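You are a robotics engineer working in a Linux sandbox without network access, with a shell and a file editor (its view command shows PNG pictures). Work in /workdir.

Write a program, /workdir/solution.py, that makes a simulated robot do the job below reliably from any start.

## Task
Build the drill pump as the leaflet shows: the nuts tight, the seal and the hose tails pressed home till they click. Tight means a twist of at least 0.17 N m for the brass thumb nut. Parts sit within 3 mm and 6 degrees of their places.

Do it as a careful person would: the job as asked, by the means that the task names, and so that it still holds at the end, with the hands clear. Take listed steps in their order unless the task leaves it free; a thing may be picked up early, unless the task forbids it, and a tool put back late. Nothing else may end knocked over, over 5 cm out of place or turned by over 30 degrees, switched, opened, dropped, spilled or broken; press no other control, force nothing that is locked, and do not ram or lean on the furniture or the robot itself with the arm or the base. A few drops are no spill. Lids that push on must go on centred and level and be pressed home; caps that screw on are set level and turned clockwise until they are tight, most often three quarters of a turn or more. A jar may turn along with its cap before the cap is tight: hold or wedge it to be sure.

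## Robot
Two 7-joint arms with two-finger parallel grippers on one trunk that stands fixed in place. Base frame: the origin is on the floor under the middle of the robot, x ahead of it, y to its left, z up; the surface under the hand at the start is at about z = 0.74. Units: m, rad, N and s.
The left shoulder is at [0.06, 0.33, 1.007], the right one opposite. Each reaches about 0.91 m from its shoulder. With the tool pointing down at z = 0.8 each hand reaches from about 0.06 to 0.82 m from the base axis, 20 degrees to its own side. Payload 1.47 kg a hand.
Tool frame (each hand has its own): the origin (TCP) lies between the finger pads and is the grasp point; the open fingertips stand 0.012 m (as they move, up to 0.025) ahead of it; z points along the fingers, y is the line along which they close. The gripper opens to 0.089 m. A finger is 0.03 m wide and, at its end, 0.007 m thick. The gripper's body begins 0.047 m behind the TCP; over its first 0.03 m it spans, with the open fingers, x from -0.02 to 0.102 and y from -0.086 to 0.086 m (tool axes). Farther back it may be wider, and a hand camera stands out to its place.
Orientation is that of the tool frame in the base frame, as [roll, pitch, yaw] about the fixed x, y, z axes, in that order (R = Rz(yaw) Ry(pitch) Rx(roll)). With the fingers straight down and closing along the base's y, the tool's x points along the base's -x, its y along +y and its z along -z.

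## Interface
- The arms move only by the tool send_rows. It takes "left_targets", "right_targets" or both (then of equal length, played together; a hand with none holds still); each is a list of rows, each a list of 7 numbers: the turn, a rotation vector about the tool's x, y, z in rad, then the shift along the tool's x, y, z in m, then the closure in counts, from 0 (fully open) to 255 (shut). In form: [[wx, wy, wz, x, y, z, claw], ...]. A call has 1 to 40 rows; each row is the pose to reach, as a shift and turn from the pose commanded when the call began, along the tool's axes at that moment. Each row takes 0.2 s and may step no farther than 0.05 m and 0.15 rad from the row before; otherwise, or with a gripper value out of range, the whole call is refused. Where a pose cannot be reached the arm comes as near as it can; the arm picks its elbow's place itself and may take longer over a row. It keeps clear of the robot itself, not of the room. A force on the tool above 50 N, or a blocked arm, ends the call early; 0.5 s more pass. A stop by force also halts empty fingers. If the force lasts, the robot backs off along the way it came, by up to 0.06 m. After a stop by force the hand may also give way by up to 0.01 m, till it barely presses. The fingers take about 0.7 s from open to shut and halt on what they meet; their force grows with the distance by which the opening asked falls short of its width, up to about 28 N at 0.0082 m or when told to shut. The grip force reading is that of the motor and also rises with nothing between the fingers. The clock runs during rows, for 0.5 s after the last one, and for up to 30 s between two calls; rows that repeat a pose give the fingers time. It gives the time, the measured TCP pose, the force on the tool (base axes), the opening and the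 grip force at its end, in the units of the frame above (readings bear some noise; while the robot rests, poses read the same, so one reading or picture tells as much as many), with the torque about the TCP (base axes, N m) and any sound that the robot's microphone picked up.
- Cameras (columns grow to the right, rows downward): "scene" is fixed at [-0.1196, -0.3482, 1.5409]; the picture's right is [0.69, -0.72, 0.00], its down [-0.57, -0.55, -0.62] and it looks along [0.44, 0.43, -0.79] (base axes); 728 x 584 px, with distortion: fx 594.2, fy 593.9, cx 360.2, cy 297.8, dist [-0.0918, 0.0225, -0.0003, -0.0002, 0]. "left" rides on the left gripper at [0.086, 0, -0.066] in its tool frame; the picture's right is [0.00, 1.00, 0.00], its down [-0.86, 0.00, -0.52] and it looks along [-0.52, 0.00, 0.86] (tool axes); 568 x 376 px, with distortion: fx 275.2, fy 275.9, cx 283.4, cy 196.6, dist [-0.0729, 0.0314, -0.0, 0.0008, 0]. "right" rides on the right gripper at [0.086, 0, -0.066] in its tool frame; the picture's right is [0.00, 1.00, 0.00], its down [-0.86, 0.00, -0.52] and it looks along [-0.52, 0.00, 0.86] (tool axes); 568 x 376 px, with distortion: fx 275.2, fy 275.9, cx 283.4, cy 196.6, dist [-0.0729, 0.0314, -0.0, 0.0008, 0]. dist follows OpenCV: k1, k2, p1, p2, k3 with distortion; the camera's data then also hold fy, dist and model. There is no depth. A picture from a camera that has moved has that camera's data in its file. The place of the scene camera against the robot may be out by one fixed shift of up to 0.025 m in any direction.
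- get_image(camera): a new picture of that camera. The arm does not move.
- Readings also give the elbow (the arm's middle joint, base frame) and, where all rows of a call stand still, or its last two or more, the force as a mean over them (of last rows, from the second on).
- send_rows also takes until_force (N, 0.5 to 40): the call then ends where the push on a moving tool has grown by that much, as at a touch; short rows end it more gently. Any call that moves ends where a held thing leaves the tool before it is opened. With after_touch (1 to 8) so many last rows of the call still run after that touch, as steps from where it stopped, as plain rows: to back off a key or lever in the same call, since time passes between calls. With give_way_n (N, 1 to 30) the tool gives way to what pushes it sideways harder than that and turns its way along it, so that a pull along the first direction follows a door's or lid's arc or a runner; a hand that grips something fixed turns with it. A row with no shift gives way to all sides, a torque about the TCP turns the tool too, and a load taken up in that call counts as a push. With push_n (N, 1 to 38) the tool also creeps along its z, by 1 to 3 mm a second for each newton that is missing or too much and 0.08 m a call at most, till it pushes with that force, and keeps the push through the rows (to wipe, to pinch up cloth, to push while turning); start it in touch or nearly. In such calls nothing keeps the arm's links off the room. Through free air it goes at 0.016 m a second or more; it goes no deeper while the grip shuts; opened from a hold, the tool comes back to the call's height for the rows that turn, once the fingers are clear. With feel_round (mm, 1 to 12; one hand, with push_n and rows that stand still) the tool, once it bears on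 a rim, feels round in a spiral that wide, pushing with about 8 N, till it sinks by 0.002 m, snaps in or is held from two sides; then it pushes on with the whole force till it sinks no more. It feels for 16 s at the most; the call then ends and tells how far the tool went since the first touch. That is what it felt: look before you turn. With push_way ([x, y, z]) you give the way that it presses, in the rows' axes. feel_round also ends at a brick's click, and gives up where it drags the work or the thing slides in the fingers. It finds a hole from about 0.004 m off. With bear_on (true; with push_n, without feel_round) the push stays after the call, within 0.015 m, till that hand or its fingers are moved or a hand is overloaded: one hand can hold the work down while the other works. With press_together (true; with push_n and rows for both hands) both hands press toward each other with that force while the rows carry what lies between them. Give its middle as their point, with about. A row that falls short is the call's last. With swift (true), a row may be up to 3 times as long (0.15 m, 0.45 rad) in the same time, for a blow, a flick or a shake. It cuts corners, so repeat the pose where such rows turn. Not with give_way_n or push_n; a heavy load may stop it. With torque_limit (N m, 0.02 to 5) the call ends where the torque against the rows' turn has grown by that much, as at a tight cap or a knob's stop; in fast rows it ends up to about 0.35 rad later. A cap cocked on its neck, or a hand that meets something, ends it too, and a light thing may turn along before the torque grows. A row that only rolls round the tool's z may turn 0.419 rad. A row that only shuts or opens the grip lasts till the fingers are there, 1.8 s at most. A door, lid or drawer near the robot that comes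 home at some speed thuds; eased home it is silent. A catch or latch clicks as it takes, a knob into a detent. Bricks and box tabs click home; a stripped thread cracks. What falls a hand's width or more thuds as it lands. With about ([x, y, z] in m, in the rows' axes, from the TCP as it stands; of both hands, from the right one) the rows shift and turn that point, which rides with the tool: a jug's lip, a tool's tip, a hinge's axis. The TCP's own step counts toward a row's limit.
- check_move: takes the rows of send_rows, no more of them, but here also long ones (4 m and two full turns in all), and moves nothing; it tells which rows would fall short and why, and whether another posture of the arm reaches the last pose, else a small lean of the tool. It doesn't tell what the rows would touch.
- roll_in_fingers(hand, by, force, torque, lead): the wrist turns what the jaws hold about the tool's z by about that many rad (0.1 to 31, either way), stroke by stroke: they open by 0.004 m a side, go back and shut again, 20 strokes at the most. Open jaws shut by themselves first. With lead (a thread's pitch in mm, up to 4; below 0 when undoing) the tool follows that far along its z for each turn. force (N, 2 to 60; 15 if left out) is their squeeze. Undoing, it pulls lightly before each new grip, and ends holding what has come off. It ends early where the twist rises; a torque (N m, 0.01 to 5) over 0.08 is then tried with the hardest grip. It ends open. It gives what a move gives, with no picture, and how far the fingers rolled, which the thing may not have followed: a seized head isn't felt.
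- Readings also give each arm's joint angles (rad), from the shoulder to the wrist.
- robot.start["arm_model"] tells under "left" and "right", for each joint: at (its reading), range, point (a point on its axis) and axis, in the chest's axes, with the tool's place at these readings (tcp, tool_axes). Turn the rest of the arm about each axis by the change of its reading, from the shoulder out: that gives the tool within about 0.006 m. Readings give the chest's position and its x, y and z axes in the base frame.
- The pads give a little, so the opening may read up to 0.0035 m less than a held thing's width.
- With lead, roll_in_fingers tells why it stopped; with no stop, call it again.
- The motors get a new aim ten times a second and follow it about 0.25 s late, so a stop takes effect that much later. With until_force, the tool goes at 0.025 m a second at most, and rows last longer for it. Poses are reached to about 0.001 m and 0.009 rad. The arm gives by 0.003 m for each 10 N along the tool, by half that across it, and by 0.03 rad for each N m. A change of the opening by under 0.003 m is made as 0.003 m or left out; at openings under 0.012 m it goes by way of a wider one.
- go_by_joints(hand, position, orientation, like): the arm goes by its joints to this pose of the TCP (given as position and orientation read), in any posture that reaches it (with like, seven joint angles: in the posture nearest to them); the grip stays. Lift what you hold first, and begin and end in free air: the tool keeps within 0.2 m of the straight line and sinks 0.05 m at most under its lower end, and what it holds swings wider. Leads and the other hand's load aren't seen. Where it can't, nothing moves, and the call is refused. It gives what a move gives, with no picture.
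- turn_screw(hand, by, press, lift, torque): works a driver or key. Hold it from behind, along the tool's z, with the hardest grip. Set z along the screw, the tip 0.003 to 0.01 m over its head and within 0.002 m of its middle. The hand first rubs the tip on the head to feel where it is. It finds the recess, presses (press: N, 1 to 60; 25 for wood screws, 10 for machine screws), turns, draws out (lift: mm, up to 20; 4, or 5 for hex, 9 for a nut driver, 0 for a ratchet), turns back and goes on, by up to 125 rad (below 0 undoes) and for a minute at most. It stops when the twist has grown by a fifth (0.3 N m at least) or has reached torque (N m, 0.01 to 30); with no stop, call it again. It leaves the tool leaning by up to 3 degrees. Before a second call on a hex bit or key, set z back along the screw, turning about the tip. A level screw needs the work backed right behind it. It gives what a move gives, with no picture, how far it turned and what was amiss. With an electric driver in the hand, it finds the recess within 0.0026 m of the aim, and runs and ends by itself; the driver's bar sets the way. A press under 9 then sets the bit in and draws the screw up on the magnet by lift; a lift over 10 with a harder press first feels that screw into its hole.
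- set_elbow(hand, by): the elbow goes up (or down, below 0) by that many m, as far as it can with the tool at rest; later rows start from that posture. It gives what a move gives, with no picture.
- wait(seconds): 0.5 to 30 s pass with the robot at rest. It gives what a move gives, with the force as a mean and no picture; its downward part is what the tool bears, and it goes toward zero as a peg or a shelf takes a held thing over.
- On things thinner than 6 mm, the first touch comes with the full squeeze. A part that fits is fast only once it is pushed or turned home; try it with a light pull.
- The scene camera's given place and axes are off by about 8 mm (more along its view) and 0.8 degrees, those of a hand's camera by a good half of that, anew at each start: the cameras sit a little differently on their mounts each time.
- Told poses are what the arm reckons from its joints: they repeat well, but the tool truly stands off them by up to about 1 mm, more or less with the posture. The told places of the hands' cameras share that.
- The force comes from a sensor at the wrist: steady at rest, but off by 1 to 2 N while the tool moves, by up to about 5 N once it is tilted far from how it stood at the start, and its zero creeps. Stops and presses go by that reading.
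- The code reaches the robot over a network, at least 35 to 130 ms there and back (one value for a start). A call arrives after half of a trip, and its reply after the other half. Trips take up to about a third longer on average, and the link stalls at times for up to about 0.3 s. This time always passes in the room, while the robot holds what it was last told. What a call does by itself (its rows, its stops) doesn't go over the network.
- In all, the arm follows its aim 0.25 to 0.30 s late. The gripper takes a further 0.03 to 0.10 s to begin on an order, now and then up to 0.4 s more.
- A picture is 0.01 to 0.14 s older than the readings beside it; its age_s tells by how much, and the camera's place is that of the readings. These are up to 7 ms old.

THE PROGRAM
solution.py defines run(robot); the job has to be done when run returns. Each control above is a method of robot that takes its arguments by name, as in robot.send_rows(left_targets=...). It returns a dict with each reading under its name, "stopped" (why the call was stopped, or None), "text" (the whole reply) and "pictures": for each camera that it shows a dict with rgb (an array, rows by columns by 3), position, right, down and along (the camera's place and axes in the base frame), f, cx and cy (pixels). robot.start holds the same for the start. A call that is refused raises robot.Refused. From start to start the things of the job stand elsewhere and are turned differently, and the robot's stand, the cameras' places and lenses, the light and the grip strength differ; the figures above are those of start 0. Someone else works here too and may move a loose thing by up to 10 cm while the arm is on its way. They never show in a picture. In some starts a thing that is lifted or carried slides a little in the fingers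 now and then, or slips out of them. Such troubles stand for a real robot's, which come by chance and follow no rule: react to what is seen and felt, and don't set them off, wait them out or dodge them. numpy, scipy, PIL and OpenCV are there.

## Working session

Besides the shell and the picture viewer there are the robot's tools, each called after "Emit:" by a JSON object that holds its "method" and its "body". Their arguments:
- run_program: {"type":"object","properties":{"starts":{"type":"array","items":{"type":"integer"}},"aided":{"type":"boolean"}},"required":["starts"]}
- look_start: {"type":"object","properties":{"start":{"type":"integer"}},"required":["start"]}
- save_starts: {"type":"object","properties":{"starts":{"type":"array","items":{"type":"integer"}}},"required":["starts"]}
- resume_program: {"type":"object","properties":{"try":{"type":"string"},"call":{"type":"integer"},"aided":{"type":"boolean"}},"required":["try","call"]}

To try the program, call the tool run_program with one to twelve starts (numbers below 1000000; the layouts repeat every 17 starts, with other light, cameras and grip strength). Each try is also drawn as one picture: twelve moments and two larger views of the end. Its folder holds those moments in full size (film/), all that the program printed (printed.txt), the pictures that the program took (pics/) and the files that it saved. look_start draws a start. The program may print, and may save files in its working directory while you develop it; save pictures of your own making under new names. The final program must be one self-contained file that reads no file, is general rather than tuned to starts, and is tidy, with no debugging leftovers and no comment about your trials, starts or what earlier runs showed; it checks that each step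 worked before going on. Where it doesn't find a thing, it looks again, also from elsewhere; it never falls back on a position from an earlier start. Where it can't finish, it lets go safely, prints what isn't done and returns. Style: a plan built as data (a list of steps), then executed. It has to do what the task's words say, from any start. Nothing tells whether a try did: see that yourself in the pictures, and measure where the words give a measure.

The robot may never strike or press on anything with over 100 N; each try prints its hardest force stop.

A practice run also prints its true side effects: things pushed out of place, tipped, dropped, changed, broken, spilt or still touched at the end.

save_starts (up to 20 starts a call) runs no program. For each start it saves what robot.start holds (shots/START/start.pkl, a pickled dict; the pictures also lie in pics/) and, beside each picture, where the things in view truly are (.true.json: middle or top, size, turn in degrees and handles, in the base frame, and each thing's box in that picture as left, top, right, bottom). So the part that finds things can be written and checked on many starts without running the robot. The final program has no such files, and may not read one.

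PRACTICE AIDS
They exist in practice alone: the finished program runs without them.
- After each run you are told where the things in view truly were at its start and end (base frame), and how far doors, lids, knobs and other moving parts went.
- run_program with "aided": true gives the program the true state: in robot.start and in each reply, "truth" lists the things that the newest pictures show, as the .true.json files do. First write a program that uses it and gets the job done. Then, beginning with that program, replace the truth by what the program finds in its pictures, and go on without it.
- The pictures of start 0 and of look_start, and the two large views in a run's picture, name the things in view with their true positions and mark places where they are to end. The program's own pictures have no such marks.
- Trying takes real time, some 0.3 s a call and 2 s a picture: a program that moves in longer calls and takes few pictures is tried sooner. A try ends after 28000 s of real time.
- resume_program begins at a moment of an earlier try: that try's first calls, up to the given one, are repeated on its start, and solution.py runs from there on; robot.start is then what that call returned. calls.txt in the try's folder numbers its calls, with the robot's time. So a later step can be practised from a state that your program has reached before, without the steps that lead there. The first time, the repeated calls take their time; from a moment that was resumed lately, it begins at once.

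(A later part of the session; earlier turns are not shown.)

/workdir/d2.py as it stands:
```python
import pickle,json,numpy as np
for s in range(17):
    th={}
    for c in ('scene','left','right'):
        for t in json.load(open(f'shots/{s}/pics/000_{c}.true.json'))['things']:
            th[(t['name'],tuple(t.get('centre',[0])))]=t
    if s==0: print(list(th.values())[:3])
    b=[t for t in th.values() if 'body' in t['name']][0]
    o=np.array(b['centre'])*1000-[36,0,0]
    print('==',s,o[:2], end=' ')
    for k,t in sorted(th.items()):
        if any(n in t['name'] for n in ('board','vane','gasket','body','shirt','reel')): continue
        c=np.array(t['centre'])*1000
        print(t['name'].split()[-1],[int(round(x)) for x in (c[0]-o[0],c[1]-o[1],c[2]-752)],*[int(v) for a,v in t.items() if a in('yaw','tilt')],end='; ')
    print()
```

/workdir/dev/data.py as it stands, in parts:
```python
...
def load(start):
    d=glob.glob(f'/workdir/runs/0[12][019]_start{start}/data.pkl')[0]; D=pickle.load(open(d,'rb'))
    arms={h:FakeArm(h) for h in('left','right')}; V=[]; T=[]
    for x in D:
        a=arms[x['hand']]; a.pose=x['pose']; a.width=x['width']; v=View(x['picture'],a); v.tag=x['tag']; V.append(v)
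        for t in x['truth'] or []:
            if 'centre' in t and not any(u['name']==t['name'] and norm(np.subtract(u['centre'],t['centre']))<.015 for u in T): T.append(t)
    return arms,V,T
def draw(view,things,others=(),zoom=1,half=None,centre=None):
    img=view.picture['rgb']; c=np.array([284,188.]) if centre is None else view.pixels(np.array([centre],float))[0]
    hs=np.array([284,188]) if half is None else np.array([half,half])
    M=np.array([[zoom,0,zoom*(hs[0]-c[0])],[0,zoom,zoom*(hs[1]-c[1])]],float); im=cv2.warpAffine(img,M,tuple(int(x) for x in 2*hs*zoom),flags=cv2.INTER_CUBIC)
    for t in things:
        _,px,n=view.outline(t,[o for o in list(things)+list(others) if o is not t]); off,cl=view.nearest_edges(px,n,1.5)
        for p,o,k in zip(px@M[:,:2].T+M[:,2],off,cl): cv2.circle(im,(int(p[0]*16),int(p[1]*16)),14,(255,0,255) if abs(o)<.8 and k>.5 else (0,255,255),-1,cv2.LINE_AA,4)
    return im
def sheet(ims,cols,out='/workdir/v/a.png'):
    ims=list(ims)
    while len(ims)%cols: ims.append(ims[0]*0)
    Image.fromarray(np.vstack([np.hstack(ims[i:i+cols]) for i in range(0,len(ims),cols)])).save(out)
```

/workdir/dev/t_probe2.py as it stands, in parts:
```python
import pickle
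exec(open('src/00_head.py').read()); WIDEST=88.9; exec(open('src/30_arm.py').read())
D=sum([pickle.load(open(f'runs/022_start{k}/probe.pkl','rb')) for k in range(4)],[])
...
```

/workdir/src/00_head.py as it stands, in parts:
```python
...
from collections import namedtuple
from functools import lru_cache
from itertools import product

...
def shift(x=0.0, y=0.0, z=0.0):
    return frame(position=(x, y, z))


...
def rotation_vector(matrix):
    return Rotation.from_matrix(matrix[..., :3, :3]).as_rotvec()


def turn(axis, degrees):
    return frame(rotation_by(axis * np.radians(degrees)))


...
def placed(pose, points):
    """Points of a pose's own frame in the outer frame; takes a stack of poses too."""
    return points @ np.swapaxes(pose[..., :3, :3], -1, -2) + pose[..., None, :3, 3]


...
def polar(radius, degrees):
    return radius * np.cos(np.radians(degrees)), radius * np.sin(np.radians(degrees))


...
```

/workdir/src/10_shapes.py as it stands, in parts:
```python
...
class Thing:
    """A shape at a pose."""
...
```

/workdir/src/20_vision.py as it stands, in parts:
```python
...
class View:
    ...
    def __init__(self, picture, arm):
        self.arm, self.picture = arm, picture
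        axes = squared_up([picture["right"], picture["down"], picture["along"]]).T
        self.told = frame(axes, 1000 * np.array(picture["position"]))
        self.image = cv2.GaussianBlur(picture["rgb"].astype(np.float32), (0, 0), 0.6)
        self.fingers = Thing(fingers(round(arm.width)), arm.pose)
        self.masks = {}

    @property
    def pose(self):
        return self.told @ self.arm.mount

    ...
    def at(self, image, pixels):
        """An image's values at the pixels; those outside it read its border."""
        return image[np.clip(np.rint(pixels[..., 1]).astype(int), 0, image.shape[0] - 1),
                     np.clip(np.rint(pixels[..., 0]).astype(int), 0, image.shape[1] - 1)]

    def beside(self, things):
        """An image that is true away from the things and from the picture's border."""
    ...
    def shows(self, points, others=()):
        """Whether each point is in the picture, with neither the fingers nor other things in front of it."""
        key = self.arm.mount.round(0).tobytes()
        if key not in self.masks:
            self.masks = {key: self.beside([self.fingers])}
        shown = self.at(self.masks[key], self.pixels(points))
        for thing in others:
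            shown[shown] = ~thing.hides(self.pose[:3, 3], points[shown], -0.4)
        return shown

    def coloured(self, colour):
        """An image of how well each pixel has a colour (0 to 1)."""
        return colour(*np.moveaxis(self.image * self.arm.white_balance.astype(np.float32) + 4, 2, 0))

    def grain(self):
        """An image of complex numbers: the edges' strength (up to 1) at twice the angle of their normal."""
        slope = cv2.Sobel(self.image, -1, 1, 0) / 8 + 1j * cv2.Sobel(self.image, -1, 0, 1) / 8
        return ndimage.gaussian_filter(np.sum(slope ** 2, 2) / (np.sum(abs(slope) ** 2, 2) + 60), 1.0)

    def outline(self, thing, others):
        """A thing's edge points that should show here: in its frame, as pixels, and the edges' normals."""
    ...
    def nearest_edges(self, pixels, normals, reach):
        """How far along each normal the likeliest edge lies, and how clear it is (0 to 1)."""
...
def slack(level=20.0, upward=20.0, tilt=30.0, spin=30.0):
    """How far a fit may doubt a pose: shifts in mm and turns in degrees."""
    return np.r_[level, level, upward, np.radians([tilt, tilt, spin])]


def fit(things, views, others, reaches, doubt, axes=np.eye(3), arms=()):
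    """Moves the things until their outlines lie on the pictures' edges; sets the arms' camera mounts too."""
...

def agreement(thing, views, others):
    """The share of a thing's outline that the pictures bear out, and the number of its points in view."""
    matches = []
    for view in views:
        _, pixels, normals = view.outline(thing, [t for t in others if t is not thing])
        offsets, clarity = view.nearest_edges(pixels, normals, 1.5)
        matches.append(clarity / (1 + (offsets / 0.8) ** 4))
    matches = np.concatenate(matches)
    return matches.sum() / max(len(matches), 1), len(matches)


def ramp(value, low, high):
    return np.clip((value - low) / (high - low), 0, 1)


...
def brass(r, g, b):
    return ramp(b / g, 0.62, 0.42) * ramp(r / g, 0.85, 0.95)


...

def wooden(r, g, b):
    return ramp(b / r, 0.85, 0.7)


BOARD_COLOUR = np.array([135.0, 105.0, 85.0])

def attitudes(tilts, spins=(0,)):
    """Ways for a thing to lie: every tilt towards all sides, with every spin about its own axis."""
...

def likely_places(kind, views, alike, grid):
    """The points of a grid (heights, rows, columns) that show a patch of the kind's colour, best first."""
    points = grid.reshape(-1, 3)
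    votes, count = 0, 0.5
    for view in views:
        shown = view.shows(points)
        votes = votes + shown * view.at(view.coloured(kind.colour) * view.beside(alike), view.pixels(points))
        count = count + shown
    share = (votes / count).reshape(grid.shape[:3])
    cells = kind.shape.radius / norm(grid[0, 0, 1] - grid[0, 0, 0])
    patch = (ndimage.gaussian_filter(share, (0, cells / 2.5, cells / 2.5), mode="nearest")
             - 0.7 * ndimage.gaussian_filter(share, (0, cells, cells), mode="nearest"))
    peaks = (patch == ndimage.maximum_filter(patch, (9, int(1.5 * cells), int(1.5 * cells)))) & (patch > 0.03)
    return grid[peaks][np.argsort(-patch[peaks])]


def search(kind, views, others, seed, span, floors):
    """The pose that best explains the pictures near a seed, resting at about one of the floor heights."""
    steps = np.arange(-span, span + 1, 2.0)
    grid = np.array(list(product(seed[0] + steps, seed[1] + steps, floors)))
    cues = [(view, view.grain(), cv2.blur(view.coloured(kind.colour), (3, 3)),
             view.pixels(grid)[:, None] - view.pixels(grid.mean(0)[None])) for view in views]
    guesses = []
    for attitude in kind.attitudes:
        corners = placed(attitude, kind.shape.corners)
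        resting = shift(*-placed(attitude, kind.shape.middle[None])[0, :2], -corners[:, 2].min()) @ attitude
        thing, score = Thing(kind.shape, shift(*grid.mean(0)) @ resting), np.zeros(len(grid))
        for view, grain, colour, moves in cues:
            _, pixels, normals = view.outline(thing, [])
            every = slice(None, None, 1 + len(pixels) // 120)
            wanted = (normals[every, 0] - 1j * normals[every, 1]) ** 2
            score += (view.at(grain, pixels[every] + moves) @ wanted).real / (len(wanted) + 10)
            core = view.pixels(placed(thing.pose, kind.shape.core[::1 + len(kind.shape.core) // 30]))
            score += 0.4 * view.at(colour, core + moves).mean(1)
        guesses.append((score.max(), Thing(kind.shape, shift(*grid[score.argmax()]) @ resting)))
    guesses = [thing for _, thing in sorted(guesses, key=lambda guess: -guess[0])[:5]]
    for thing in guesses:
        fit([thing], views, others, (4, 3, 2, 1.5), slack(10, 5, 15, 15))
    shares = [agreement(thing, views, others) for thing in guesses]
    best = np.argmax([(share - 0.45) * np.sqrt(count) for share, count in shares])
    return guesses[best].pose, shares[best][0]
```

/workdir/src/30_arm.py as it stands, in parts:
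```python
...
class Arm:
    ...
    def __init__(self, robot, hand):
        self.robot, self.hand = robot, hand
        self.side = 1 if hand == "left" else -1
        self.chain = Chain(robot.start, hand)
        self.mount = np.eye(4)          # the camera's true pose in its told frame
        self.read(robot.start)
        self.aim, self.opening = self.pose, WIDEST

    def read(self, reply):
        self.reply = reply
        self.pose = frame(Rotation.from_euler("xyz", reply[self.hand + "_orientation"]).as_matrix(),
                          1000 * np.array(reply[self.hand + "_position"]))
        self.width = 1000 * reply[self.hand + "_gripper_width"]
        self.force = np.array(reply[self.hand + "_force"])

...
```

```bash
cd /workdir; cat dev/data.py dev/collect.py dev/t_cal.py dev/t_find.py
```

```text
import pickle,glob,json,sys,time,os
for f in sorted(glob.glob('/workdir/src/*.py')): exec(compile(open(f).read(),f,'exec'))
from PIL import Image
class FakeArm:
    def __init__(s,h): s.hand=h; s.mount=np.eye(4); s.white_balance=np.ones(3)
def load(start):
    d=glob.glob(f'/workdir/runs/0[12][019]_start{start}/data.pkl')[0]; D=pickle.load(open(d,'rb'))
    arms={h:FakeArm(h) for h in('left','right')}; V=[]; T=[]
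    for x in D:
        a=arms[x['hand']]; a.pose=x['pose']; a.width=x['width']; v=View(x['picture'],a); v.tag=x['tag']; V.append(v)
        for t in x['truth'] or []:
            if 'centre' in t and not any(u['name']==t['name'] and norm(np.subtract(u['centre'],t['centre']))<.015 for u in T): T.append(t)
    return arms,V,T
def draw(view,things,others=(),zoom=1,half=None,centre=None):
    img=view.picture['rgb']; c=np.array([284,188.]) if centre is None else view.pixels(np.array([centre],float))[0]
    hs=np.array([284,188]) if half is None else np.array([half,half])
    M=np.array([[zoom,0,zoom*(hs[0]-c[0])],[0,zoom,zoom*(hs[1]-c[1])]],float); im=cv2.warpAffine(img,M,tuple(int(x) for x in 2*hs*zoom),flags=cv2.INTER_CUBIC)
    for t in things:
        _,px,n=view.outline(t,[o for o in list(things)+list(others) if o is not t]); off,cl=view.nearest_edges(px,n,1.5)
        for p,o,k in zip(px@M[:,:2].T+M[:,2],off,cl): cv2.circle(im,(int(p[0]*16),int(p[1]*16)),14,(255,0,255) if abs(o)<.8 and k>.5 else (0,255,255),-1,cv2.LINE_AA,4)
    return im
def sheet(ims,cols,out='/workdir/v/a.png'):
    ims=list(ims)
    while len(ims)%cols: ims.append(ims[0]*0)
    Image.fromarray(np.vstack([np.hstack(ims[i:i+cols]) for i in range(0,len(ims),cols)])).save(out)
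import pickle
WIDEST=88.9
CAMERA=np.array([86.4,0,-66.4]); SIGHT=np.array([-0.5173,0,0.8558])
def viewing(target,dist,yaw,lean):
    P=pointing(yaw,lean); P[:3,3]=np.array(target)-P[:3,:3]@(CAMERA+dist*SIGHT); return P
def run(robot):
    arms={h:Arm(robot,h) for h in('left','right')}; data=[]; T={}
    def note(r):
        for t in r.get('truth',[]):
            k=[k for k,u in T.items() if u['name']==t['name'] and 'centre' in t and norm(np.array(u['centre'])-t['centre'])<0.015]
            if 'centre' in t: T[k[0] if k else len(T)]=t
    note(robot.start)
    def snap(a,tag):
        r=robot.get_image(camera=a.hand); note(r); data.append(dict(tag=tag,hand=a.hand,picture=r['pictures'][a.hand],pose=a.pose,width=a.width,truth=r.get('truth')))
    def swing(a,P):
        try: a.swing_to(P); return True
        except Trouble as x:
            print(a.hand,np.round(P[:3,3]),np.round(P[:3,2],2),x)
        try:
            yaw=np.degrees(np.arctan2(-P[0,1],P[1,1])); U=pointing(yaw); U[:3,3]=P[:3,3]; a.swing_to(U); a.go(P); print(' ok via upright'); return True
        except Trouble as x: print(' again',x)
    def park(a): swing(a,shift(250,560*a.side,1020)@pointing(-90*a.side))
    park(arms['right'])
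    for a in arms.values():
        s=a.side
        if s==1: swing(a,viewing([460,0,752],430,180,-31)); snap(a,'first')
        B=np.array([t for t in T.values() if 'body' in t['name']][0]['centre'])*1000; B[2]=752
        for dx,dy,d,yaw,lean in [(0,0,280,180,0),(-35,120,310,270,-8),(-35,140,300,90,-31),(0,0,280,90,0),(-35,60,300,15,-5)]:
            if swing(a,viewing(B+[dx,dy*s,0],d,yaw*s,lean)): snap(a,'survey')
        for t in list(T.values()):
            c=1000*np.array(t['centre'])
            if not any(n in t['name'] for n in('rotor','cover','nut','seal','tail')): continue
            own=1 if c[1]>B[1] else -1
            if np.hypot(c[0]-60,c[1]-330*own)<260: own=-own
            if own!=s: continue
            yaw=np.degrees(np.arctan2(330*s-c[1],60-c[0]))+(int(c[0])%3-1)*80
            if not swing(a,viewing([c[0],c[1],752],260,yaw,-31)): continue
            snap(a,'top '+t['name']); P=pointing(yaw+30); P[:3,3]=[c[0],c[1],max(c[2]+80,858)]; up=a.aim
            try: a.go(P); snap(a,'near '+t['name']); a.go(shift(z=60)@P)
            except Trouble as x: print(x)
        if s==1: park(a)
    pickle.dump(data,open('data.pkl','wb')); print('time',a.reply['time_s'],len(data))
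exec(open('/workdir/dev/data.py').read())
out={}
for s in range(18,35):
    arms,V,T=load(s); S=[v for v in V if v.tag in('first','survey')]
    b=1000*np.array([t for t in T if 'parts board' in t['name']][0]['centre'])
    board=Thing(BOARD,shift(b[0],b[1],752)); body=Thing(BODY,shift(b[0]+35,b[1],752)); t=time.time()
    A=list(arms.values())
    fit([body,board],S,[body,board],(10,8,6,4,3,2,1.5,1.5),slack(20,5,1,5),arms=A)
    f=lambda P:np.round(np.r_[P[:3,3],1000*rotation_vector(P)],1)
    print(s,'body',f(shift(-b[0]-35,-b[1],-752)@body.pose),'board',f(shift(-b[0],-b[1],-752)@board.pose),*[f(a.mount) for a in A],'%.2f %.2f'%(agreement(body,S,[])[0],agreement(board,S,[body])[0]),'%.1fs'%(time.time()-t))
    out[s]=(body.pose,board.pose,{h:a.mount for h,a in arms.items()})
    if s==20: sheet([draw(v,[body,board]) for v in S[:9]],3)
pickle.dump(out,open('/workdir/dev/cal.pkl','wb'))
exec(open('/workdir/dev/data.py').read())
K=namedtuple('K','name shape colour attitudes')
KINDS=[K('rotor',ROTOR,brass,attitudes((0,18,38),(0,30,60))),K('cover',COVER,pale,attitudes((0,),range(0,120,10))+attitudes((13,),range(0,120,20))),K('seal',SEAL,dark,attitudes((0,33,90,180)))]+[K('tail',TAIL,green,attitudes((0,90,103)))]*2+[K('nut',NUT,brass,attitudes((0,90,125,180)))]*3
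cal=pickle.load(open('/workdir/dev/cal.pkl','rb')); out={}
for s in map(int,sys.argv[1:]):
    arms,V,T=load(s); body,board,m=cal[s]; S=[v for v in V if v.tag in('first','survey')]
    known=[Thing(BODY,body),Thing(BOARD,board)]; line=''; t0=time.time()
    for h in m: arms[h].mount=m[h]
    g=placed(board,np.array(list(product(np.arange(-150,151,15),np.arange(-270,271,15),[0.]))))
    for h in m: arms[h].white_balance=BOARD_COLOUR/np.median(np.vstack([v.at(v.image,v.pixels(g[v.shows(g,known)])) for v in S if v.arm.hand==h]),0)
    grid=placed(board,np.stack(np.meshgrid([8.,30,55],np.arange(-330,331,3.),np.arange(-200,281,3.),indexing='ij')[::-1],-1))
    found=[]
    for k in KINDS:
        seeds=likely_places(k,S,[t for t in found if t.kind.colour is k.colour],grid); res=[]
        for i,seed in enumerate(seeds[:4]):
            vs=sorted([v for v in S if v.shows(seed[None],known)[0]],key=lambda v:norm(v.pose[:3,3]-seed))[:4]
            if not vs: continue
            P,sh=search(k,vs,known+found,seed,12 if k.shape.radius<35 else 20,752+np.array([-12,-6,0,5])); res.append((sh,i,P))
            if sh>0.65: break
        sh,i,P=max(res,key=lambda r:r[0]); t=Thing(k.shape,P); t.kind=k; found.append(t)
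        c=placed(P,np.array([[0,0,k.shape.middle[2]]]))[0]; u=min([u for u in T if k.name in u['name']],key=lambda u:norm(1000*np.array(u['centre'])-c))
        e=c-1000*np.array(u['centre']); 
        line+='%s#%d %.2f%s e%.0f z%.0f t%.0f/%d; '%(k.name,i,sh,''.join('(%.2f)'%r[0] for r in res if r[1]!=i),norm(e[:2]),e[2],angle_between(P[:3,2],Z),u['tilt'])
    print(s,line,'%.0fs'%(time.time()-t0),flush=True)
    pickle.dump([(t.kind.name,t.pose) for t in found],open(f'/workdir/dev/found{s}.pkl','wb'))
```

```bash
cd /workdir && python d2.py; ls start0/pics; ls runs; ls v
```

```text
[{'name': 'pump rotor', 'centre': [0.277, -0.025, 0.791], 'size': [0.056, 0.056, 0.079], 'yaw': 117.0, 'tilt': 0, 'foot_top_z': [0.752, 0.831], 'box': [401, -3, 420, 0]}, {'name': 'pump vane', 'centre': [0.29, 0.27, 0.764], 'size': [0.018, 0.005, 0.024], 'yaw': 0.0, 'tilt': 0, 'foot_top_z': [0.752, 0.776]}, {'name': 'pump vane', 'centre': [0.29, 0.225, 0.764], 'size': [0.018, 0.005, 0.024], 'yaw': 0.0, 'tilt': 0, 'foot_top_z': [0.752, 0.776]}]
== 0 [390.  20.] nut [-181, -266, -1] 98 90; nut [150, -51, 9] 85 0; nut [191, -6, -1] 97 90; tail [-92, -192, 12] -110 90; tail [151, -95, 12] 17 90; cover [151, 189, 11] 65 0; rotor [-113, -45, 39] 117 0; seal [164, 70, 6] 69 0; 
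== 1 [490.  70.] nut [-180, -227, -1] 87 90; nut [-84, -239, 9] -110 0; nut [180, -124, -1] 92 90; tail [-186, -155, 0] -144 90; tail [-156, -200, 12] -76 102; cover [135, 183, 11] -88 0; rotor [-188, 37, 27] 17 17; seal [174, 77, 2] -168 31; 
== 2 [390.  70.] nut [-182, -207, -1] -91 90; nut [-143, -60, 9] -37 0; nut [-138, 65, 9] -30 0; tub [65, 440, 30] -90 0; tail [-69, -262, 12] 75 90; tail [18, -125, 12] -99 90; cover [117, 161, 11] -94 0; rotor [49, 274, 39] 119 0; seal [-52, 264, 6] -77 0; 
== 3 [490. -80.] nut [-163, -225, 9] -3 0; nut [-163, -160, 9] -120 0; nut [123, 30, 9] 114 0; box [-15, -385, 39] -98 0; tail [-102, -5, 13] -22 90; tail [227, -163, 0] 14 102; cover [142, 209, 11] 130 0; rotor [-158, 213, 39] 8 0; seal [-41, 282, 6] -30 0; 
== 4 [390.  70.] nut [-181, -227, -1] 89 90; nut [-95, 19, 9] 75 0; nut [164, -102, 9] 151 0; tub [65, 440, 30] -90 0; tail [-69, -109, 12] 87 90; tail [-5, -178, 12] 36 90; cover [122, 199, 11] -105 0; rotor [142, 2, 39] -107 0; seal [-34, 284, 6] -142 0; 
== 5 [390. -30.] nut [-118, 45, 9] -105 0; nut [-112, 1, 9] -62 0; nut [159, -46, 9] -44 0; tail [-110, -110, 12] 47 90; tail [156, -106, 12] 117 90; cover [151, 230, 11] -123 0; rotor [-20, 197, 39] -170 18; seal [141, 52, 6] 141 0; 
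== 6 [490.  20.] nut [-142, -240, 9] -90 0; nut [-106, -26, 9] 31 0; nut [161, -45, 9] 55 0; tail [-132, -88, 12] -116 90; tail [-71, -96, 12] 1 90; cover [105, 242, 11] 143 0; rotor [-162, 163, 39] 9 0; seal [-24, 275, 6] 163 0; 
== 7 [440.  20.] nut [-159, -193, 9] -2 0; nut [-101, -190, 9] 37 0; nut [-81, 80, 9] -112 0; box [-15, -385, 39] -98 0; tail [-160, -84, 12] 99 90; tail [-128, 7, 12] -80 90; cover [150, 179, 11] 125 0; rotor [-156, 118, 39] 89 0; seal [-156, 288, 3] 22 34; 
== 8 [490.  20.] nut [-150, -249, 9] -151 0; nut [-62, -258, 9] 20 0; nut [145, -20, 9] -8 0; box [-15, -385, 39] -98 0; tail [-121, 31, 13] -91 90; tail [213, -208, 0] 133 102; cover [98, 243, 11] 33 0; rotor [-154, -32, 39] 114 0; seal [137, 64, 6] -20 0; 
== 9 [390. -80.] nut [-180, -174, -1] 95 90; nut [130, 6, 9] 4 0; nut [136, -101, 9] 51 0; tail [-98, -175, 13] -23 90; tail [-90, -61, 13] -72 90; cover [109, 193, 11] 78 0; rotor [-45, 211, 39] 165 17; seal [-106, 46, 6] -137 0; 
== 10 [440. -30.] nut [-181, -229, -1] 89 90; nut [-89, -192, 9] -118 0; nut [157, 81, 9] -153 0; tail [-99, 41, 12] -9 90; tail [160, -76, 12] -111 90; cover [158, 233, 11] 12 0; rotor [-125, -36, 39] -96 0; seal [-164, 95, 6] -177 0; 
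== 11 [540.  20.] nut [-127, -45, 9] -21 0; nut [-91, -218, 9] 37 0; nut [-19, -261, 9] 175 0; box [-15, -385, 39] -98 0; tail [-191, -206, 0] 177 102; tail [-108, 24, 12] 98 90; cover [125, 209, 11] 158 0; rotor [-15, 150, 44] -90 0; seal [-173, 203, 3] -121 33; 
== 12 [490. -30.] nut [-162, -164, 9] -122 0; nut [-128, -55, 9] -45 0; nut [-103, -117, 9] 178 0; box [-15, -385, 39] -98 0; tail [-182, -267, 2] -149 107; tail [-95, -200, 12] -154 102; cover [164, 217, 12] 110 14; rotor [-19, 239, 39] 71 0; seal [-79, 73, 6] -5 0; 
== 13 [490.  70.] nut [-125, 51, 9] 143 0; nut [-94, -133, 9] 5 0; nut [-74, -35, 9] -60 0; box [-15, -385, 39] -98 0; tail [-132, 3, 12] 43 90; tail [1, -200, 12] 53 90; cover [168, 109, 11] 171 12; rotor [54, 167, 39] 136 0; seal [-162, 202, 6] 93 0; 
== 14 [440.  70.] nut [-161, -99, 9] 3 0; nut [-151, -3, 9] -161 0; nut [-88, -30, 9] 118 0; tail [-127, -244, 12] 146 90; tail [139, 3, 12] 113 90; cover [132, 250, 11] -169 0; rotor [-15, 150, 44] -90 0; seal [-160, 162, 6] -165 0; 
== 15 [390. -30.] nut [-162, -150, 9] -63 0; nut [-135, -21, 9] 151 0; nut [140, 36, 9] 7 0; box [-15, -385, 39] -98 0; tail [-74, 1, 12] 65 90; tail [138, -13, 12] 35 90; cover [116, 175, 11] 76 0; rotor [191, -101, 30] 13 39; seal [-3, 275, 6] 100 0; 
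== 16 [540. -30.] nut [-159, -18, 9] 14 0; nut [-96, -23, 9] 85 0; nut [154, -50, 9] -40 0; box [-15, -385, 39] -98 0; tail [-59, -130, 12] 47 90; tail [140, 31, 12] -28 90; cover [116, 208, 11] -136 0; rotor [-109, 53, 39] -152 0; seal [144, 92, 6] 117 0; 
000_left.json
000_left.png
000_right.json
000_right.png
000_scene.json
000_scene.png
002_start0
003_start0
004_start0
005_start0
006_start0
007_start0
008_start0
009_start0
010_start0
011_start0
012_start0
013_start0
014_start0
015_start0
016_start0
017_start0
018_start0
019_start18
019_start19
019_start20
020_start21
020_start22
020_start23
020_start24
020_start25
020_start26
020_start27
021_start28
021_start29
021_start30
021_start31
021_start32
021_start33
021_start34
022_start0
022_start1
022_start2
022_start3
023_start12
a.png
b.png
c.png
d.png
e.png
f.png
sc0.png
sc1.png
sc2.png
```

View /workdir/start0/pics/000_scene.png

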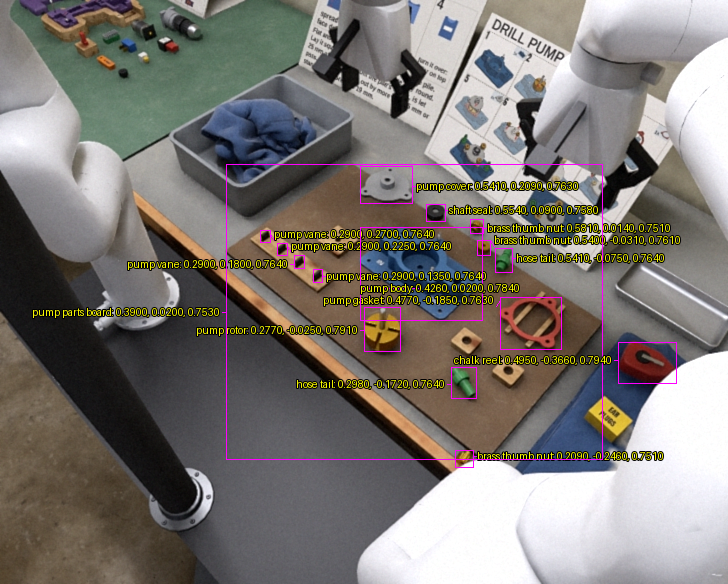

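```bash
cd /workdir && cat > dev/t_fail.py <<'E'
exec(open('/workdir/dev/data.py').read())
cal=pickle.load(open('/workdir/dev/cal.pkl','rb')); SH=dict(rotor=ROTOR,cover=COVER,seal=SEAL,tail=TAIL,nut=NUT)
ims=[]
for s,name,true in [(28,'rotor',1),(28,'rotor',0),(31,'seal',0),(32,'seal',0),(34,'seal',0),(30,'cover',1)]:
    arms,V,T=load(s); body,board,m=cal[s]; S=[v for v in V if v.tag in('first','survey')]
    for h in m: arms[h].mount=m[h]
    F=pickle.load(open(f'/workdir/dev/found{s}.pkl','rb')); t=Thing(SH[name],[p for n,p in F if n==name][0])
    u=1000*np.array([u for u in T if name in u['name']][0]['centre']); c=u if true else t.middle
    print(s,name,np.round(t.middle-board[:3,3]),np.round(u-board[:3,3]))
    vs=sorted([v for v in S if v.shows(c[None])[0]],key=lambda v:norm(v.pose[:3,3]-c))[:4]
    r=[draw(v,[t],zoom=2,half=60,centre=c) for v in vs]
    ims+=r+[r[0]*0]*(4-len(r))
sheet(ims,8)
E
OMP_NUM_THREADS=1 python dev/t_fail.py
```

```text
28 rotor [ -23. -278.   38.] [-15. 151.  44.]
28 rotor [ -23. -278.   38.] [-15. 151.  44.]
31 seal [-175. -304.    3.] [-160.  162.    6.]
32 seal [-191.  322.    7.] [ -2. 275.   6.]
34 seal [-184.  315.   10.] [164.  70.   6.]
30 cover [ 295. -195.   13.] [167. 109.  12.]
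```

View /workdir/v/a.png

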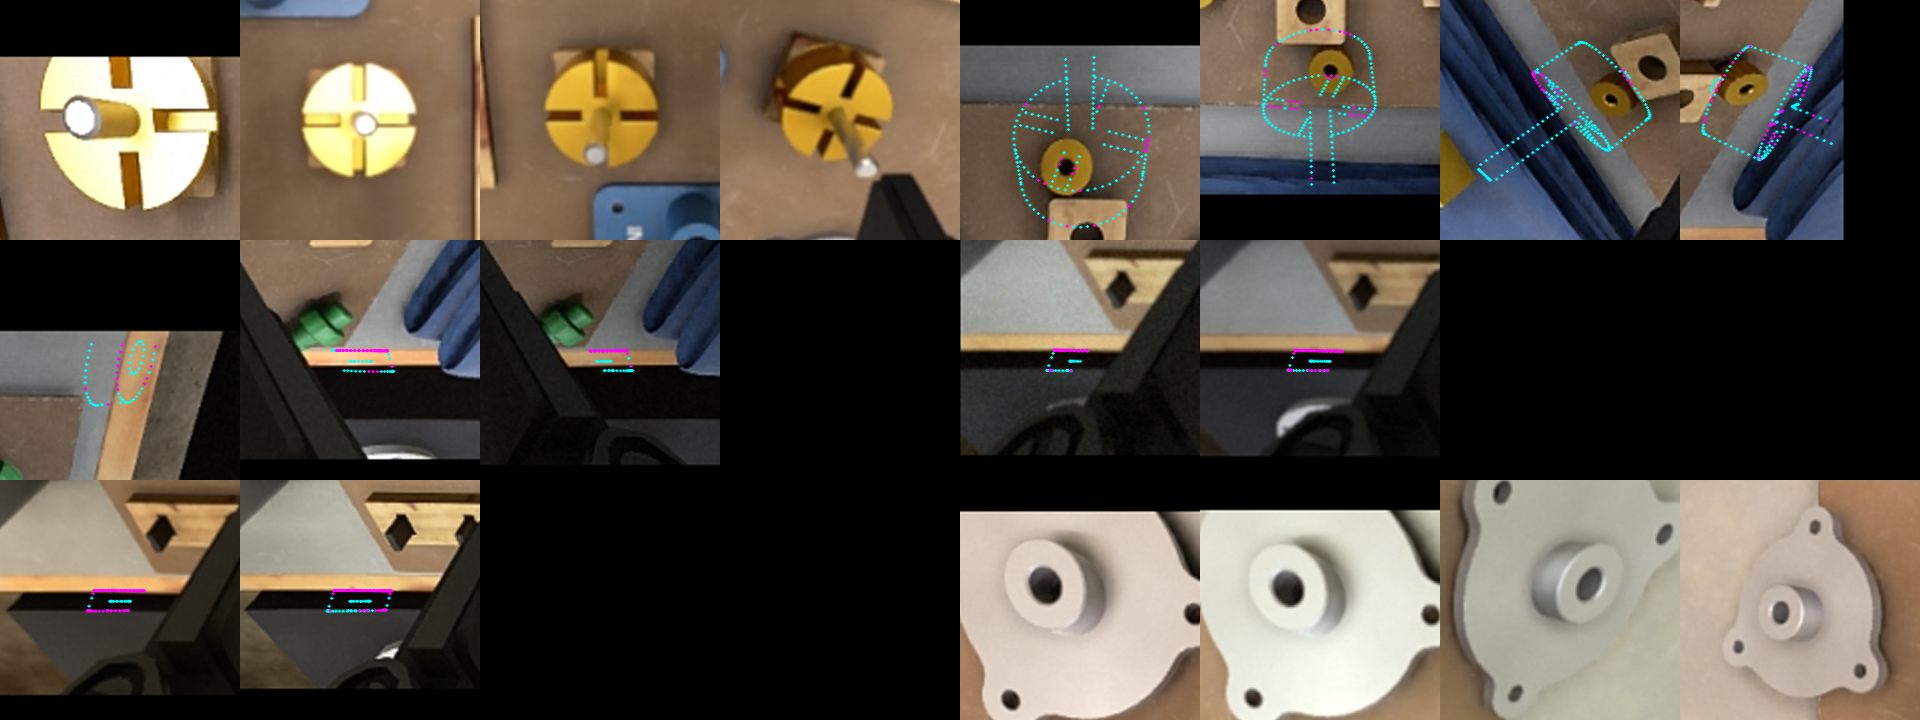

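```bash
cd /workdir && python - <<'E'
s=open('src/20_vision.py').read()
a=s.index('def agreement'); b=s.index('def ramp')
s=s[:a]+'''def agreement(thing, views, others):
    """The share of a thing's outline that the pictures bear out; lines that run one way only count for half."""
    ways = np.array(polar(1.0, np.arange(0, 180, 22.5)))
    borne = count = 0
    for view in views:
        _, pixels, normals = view.outline(thing, [t for t in others if t is not thing])
        offsets, clarity = view.nearest_edges(pixels, normals, 1.5)
        weights = (normals @ ways) ** 4
        shares = clarity / (1 + (offsets / 0.8) ** 4) @ weights / (weights.sum(0) + 0.5)
        borne, count = borne + len(pixels) * (shares.mean() + shares.min()) / 2, count + len(pixels)
    return borne / (count + 10)


'''+s[b:]
s=s.replace('''    return ramp(b / g, 0.62, 0.42) * ramp(r / g, 0.85, 0.95)
''','''    return np.maximum(ramp(b / g, 0.62, 0.42), ramp(g, 190, 230) * ramp(b / g, 0.95, 0.85)) * ramp(r / g, 0.8, 0.9)
''')
s=s.replace('''def wooden(r, g, b):
    return ramp(b / r, 0.85, 0.7)


''','')
s=s.replace('''        self.masks = {}
''','''        self.clear = self.beside([self.fingers])
''').replace('''        key = self.arm.mount.round(0).tobytes()
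        if key not in self.masks:
            self.masks = {key: self.beside([self.fingers])}
        shown = self.at(self.masks[key], self.pixels(points))
''','''        shown = self.at(self.clear, self.pixels(points))
''')
s=s.replace('''    def grain(self):
''','''    @cached_property
    def grain(self):
''')
a=s.index('def likely_places')
s=s[:a]+'''def likely_places(kind, views, alike, grid):
    """The points of a grid (heights, rows, columns) that show the kind's colour, those in a patch of its size first."""
    points = grid.reshape(-1, 3)
    votes, count = 0, 0.5
    for view in views:
        shown = view.shows(points)
        votes = votes + shown * view.at(view.coloured(kind.colour) * view.beside(alike), view.pixels(points))
        count = count + shown
    share = (votes / count).reshape(grid.shape[:3])
    cells = kind.shape.radius / norm(grid[0, 0, 1] - grid[0, 0, 0])
    inner, outer = (ndimage.gaussian_filter(share, (0, size, size), mode="nearest").ravel()
                    for size in (cells / 2.5, cells))
    patch = np.where(inner > 0.08, inner - 0.8 * outer, -1)
    while patch.max() > -1:
        place = points[patch.argmax()]
        patch[norm(points[:, :2] - place[:2], axis=1) < 1.1 * kind.shape.radius] = -1
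        yield place


def resting(shape, attitude):
    """The pose of a shape that lies so on the plane z = 0, its middle over the origin."""
    corners, middle = placed(attitude, shape.corners), placed(attitude, shape.middle[None])[0]
    return shift(-middle[0], -middle[1], -corners[:, 2].min()) @ attitude


def lattice(span, step, heights=(0,)):
    steps = np.arange(-span, span + step / 2, step)
    return np.array(list(product(steps, steps, heights)))


def search(kind, views, others, poses, moves, doubt, axes=np.eye(3)):
    """Tries each pose with each move and fits the likeliest few; gives the best pose and its merit (0 to 1)."""
    middle = Thing(kind.shape, poses[0]).middle
    core = kind.shape.core[::1 + len(kind.shape.core) // 30]
    cues = [(view, cv2.blur(view.coloured(kind.colour), (3, 3)),
             view.pixels(middle + moves)[:, None] - view.pixels(middle[None])) for view in views]
    guesses = []
    for pose in poses:
        score = np.zeros(len(moves))
        for view, colour, slides in cues:
            _, pixels, normals = view.outline(Thing(kind.shape, pose), [])
            every = slice(None, None, 1 + len(pixels) // 120)
            wanted = (normals[every, 0] - 1j * normals[every, 1]) ** 2
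            score += (view.at(view.grain, pixels[every] + slides) @ wanted).real / (len(wanted) + 10)
            score += 0.4 * view.at(colour, view.pixels(placed(pose, core)) + slides).mean(1)
        guesses.append((score.max(), shift(*moves[score.argmax()]) @ pose))
    results = []
    for _, pose in sorted(guesses, key=lambda guess: -guess[0])[:4]:
        thing = Thing(kind.shape, pose)
        fit([thing], views, others, (4, 3, 2, 1.5), doubt, axes)
        points = placed(thing.pose, core)
        hue = np.concatenate([view.at(colour, view.pixels(points[view.shows(points, others)]))
                              for view, colour, _ in cues])
        results.append((thing.pose, agreement(thing, views, others) * min(1, 0.4 + hue.sum() / (len(hue) + 1))))
    return max(results, key=lambda result: result[1])
'''
open('src/20_vision.py','w').write(s)
s=open('src/00_head.py').read()
s=s.replace('from functools import lru_cache\nfrom itertools import product','from functools import cached_property, lru_cache\nfrom itertools import islice, product')
open('src/00_head.py','w').write(s)
s=open('src/30_arm.py').read()
s=s.replace('''        self.read(robot.start)
        self.aim''','''        self.white_balance = np.ones(3)
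        self.read(robot.start)
        self.aim''')
open('src/30_arm.py','w').write(s)
E
cat > dev/t_cal2.py <<'E'
exec(open('/workdir/dev/data.py').read())
K=namedtuple('K','name shape colour attitudes')
cal=pickle.load(open('/workdir/dev/cal.pkl','rb'))
kb=K('body',BODY,blue,attitudes((0,),range(0,360,6)))
for s in map(int,sys.argv[1:]):
    arms,V,T=load(s); S=[v for v in V if v.tag in('first','survey')]; t=time.time()
    grid=np.stack(np.meshgrid([772.],np.arange(-300,301,5.),np.arange(250,751,5.),indexing='ij')[::-1],-1)
    res=[]
    for seed in islice(likely_places(kb,S[:1],[],grid),3):
        res.append(search(kb,S[:1],[],[shift(seed[0],seed[1],752)@resting(BODY,a) for a in kb.attitudes],lattice(30,3),slack(10,15,3,10)))
    P,m=max(res,key=lambda r:r[1])
    f=lambda P:np.round(np.r_[P[:3,3],1000*rotation_vector(P)],1)
    line=f"{s} {[round(r[1],2) for r in res]} first {f(inv(cal[s][0])@P)} {time.time()-t:.1f}s"
    yaw=np.degrees(np.arctan2(P[1,0],P[0,0])); P=shift(P[0,3],P[1,3],752)@turn(Z,yaw)
    body=Thing(BODY,P); board=Thing(BOARD,P@shift(-35)); A=list(arms.values())
    fit([body,board],S,[body,board],(24,20,16,12,10,8,6,4,3,2,1.5,1.5),slack(20,5,1,5),arms=A)
    print(line,'then',f(inv(cal[s][0])@body.pose)[[0,1,2,5]],f(inv(cal[s][1])@board.pose)[[0,1,2,5]],'%.2f %.2f'%(agreement(body,S,[]),agreement(board,S,[body])),'%.1fs'%(time.time()-t),flush=True)
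E
export OMP_NUM_THREADS=1; python dev/t_cal2.py 18 19 20 21 22 23 24 25 26 > /tmp/a & python dev/t_cal2.py 27 28 29 30 31 32 33 34 >/tmp/b; wait; cat /tmp/a /tmp/b; cat shots/0/../0/*.json 2>/dev/null | head -0; python -c "
import pickle;s=pickle.load(open('shots/0/start.pkl','rb'));print(s['arm_model']['left'])"
```

```text
18 [np.float64(0.17), np.float64(0.18), np.float64(0.78)] first [-4.   5.8  0.7 12.3  4.3  6.8] 0.8s then [-0. -0. -0. -0.] [-0.  0.  0.  0.] 0.77 0.78 2.1s
19 [np.float64(0.21), np.float64(0.37), np.float64(0.14)] first [  6.3  -3.2   2.2  34.5  -5.8 -55.3] 0.8s then [-0.  0.  0.  0.] [-0. -0.  0.  0.] 0.82 0.81 2.1s
20 [np.float64(0.84), np.float64(0.29), np.float64(0.17)] first [-1.1 -0.3  6.7  0.2 -5.3 -5.7] 0.8s then [0. 0. 0. 0.] [ 0.  -0.   0.  -0.1] 0.78 0.78 2.1s
21 [np.float64(0.85), np.float64(0.14), np.float64(0.2)] first [-6.1  4.4 -5.5  7.2  9.9  1.8] 0.8s then [ 0. -0. -0. -0.] [ 0.  0.  0. -0.] 0.80 0.76 2.1s
22 [np.float64(0.82), np.float64(0.32), np.float64(0.25)] first [ 3.8  7.9 -1.5  7.4 -1.3 -4.3] 0.8s then [ 0. -0.  0. -0.] [ 0.  0.  0. -0.] 0.83 0.79 2.0s
23 [np.float64(0.77), np.float64(0.14), np.float64(0.16)] first [-1.   2.1  0.6  3.7 -0.3  3.3] 0.8s then [-0.  0. -0.  0.] [-0.  0. -0.  0.] 0.70 0.72 2.1s
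24 [np.float64(0.85), np.float64(0.22), np.float64(0.26)] first [ 0.5  1.7  3.5  8.2 -2.   2.3] 0.8s then [ 0. -0. -0. -0.] [ 0. -0. -0.  0.] 0.78 0.75 2.1s
25 [np.float64(0.83), np.float64(0.16), np.float64(0.19)] first [ 1.5  1.7  3.   4.8 -0.7 -5.4] 0.8s then [ 0. -0.  0. -0.] [-0.  0.  0. -0.] 0.81 0.76 2.1s
26 [np.float64(0.83), np.float64(0.26), np.float64(0.33)] first [ 0.2  2.8  5.5  0.3  1.7 -0.4] 0.8s then [-0.  0.  0.  0.] [ 0.  0. -0. -0.] 0.76 0.81 2.0s
27 [np.float64(0.88), np.float64(0.14), np.float64(0.18)] first [ -4.2   0.7   2.8   0.5   7.7 -11.1] 0.8s then [-0.  0.  0. -0.] [-0. -0.  0. -0.] 0.78 0.75 2.1s
28 [np.float64(0.83), np.float64(0.16), np.float64(0.18)] first [ 2.1  0.8 -7.   0.9 -6.   2.8] 0.9s then [ 0.  0. -0.  0.] [ 0.  0. -0. -0.] 0.82 0.74 2.2s
29 [np.float64(0.83), np.float64(0.17), np.float64(0.15)] first [-3.5  2.4 11.  -8.2 -7.6  5.4] 0.9s then [ 0.  0. -0. -0.] [ 0.  0. -0. -0.] 0.77 0.75 2.2s
30 [np.float64(0.19), np.float64(0.17), np.float64(0.69)] first [ 1.  -1.1 12.9 -1.6  1.8  3.9] 0.8s then [ 0. -0.  0. -0.] [ 0. -0.  0. -0.] 0.82 0.82 2.2s
31 [np.float64(0.9), np.float64(0.18), np.float64(0.2)] first [-3.6 -2.4  3.5 -7.1  2.3 -1.9] 0.8s then [-0.  0.  0. -0.] [ 0. -0. -0.  0.] 0.84 0.75 2.1s
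32 [np.float64(0.81), np.float64(0.2), np.float64(0.18)] first [ 2.1  0.6 -3.2 -0.2 -5.2 -4.5] 0.8s then [-0. -0.  0.  0.] [-0. -0.  0. -0.] 0.62 0.63 2.1s
33 [np.float64(0.85), np.float64(0.15)] first [ 3.9  4.  -6.2  5.5 -0.7 11.3] 0.5s then [-0. -0.  0. -0.] [ 0.  0. -0. -0.] 0.79 0.80 1.8s
34 [np.float64(0.2), np.float64(0.2), np.float64(0.19)] first [  18.1  -16.8    2.7   55.6    4.9 -359.3] 0.8s then [   5.6    1.     6.6 -249.3] [  22.3  -11.    35.2 -366. ] 0.19 0.12 1.9s
{'at': [0.70424, -0.20089, -0.22811, 2.0272, -0.04677, 1.31057, -2.64889], 'range': [[-3.05433, 3.05433], [-2.02458, 2.05949], [-3.05433, 3.05433], [-0.05236, 3.15905], [-3.05433, 3.05433], [-1.65806, 3.10669], [-3.05433, 3.05433]], 'point': [[0.06, 0.33, 0.0], [0.06, 0.33, 0.0], [0.0155, 0.3678, 0.2871], [0.0613, 0.3444, 0.2973], [0.3722, 0.1817, 0.284], [0.3722, 0.1817, 0.284], [0.4392, 0.1458, 0.1869]], 'axis': [[0.0, 0.0, -1.0], [0.6474, 0.7622, 0.0], [0.152, -0.1291, -0.9799], [0.4617, 0.8859, -0.0451], [-0.8515, 0.4569, 0.2574], [0.4729, 0.8811, 0.0001], [0.0001, -0.0002, 1.0]], 'slides': [False, False, False, False, False, False, False], 'tcp': [0.4392, 0.1458, 0.0371], 'tool_axes': [[-1.0, -0.0002, 0.0001], [-0.0002, 1.0, 0.0002], [-0.0001, 0.0002, -1.0]]}
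```

```bash
cd /workdir && cat > dev/t_b.py <<'E'
exec(open('/workdir/dev/data.py').read())
ims=[]
for s in (18,19,30,34,32,28):
    arms,V,T=load(s); v=V[0]
    a=v.coloured(blue)
    arms['left'].white_balance=BOARD_COLOUR/np.median(v.image[90:280,140:430].reshape(-1,3),0)
    b=v.coloured(blue)
    ims+=[v.picture['rgb'],np.uint8(255*np.dstack([a,b,b]))]
sheet(ims,4)
E
python dev/t_b.py
```

```text
(no output)
```

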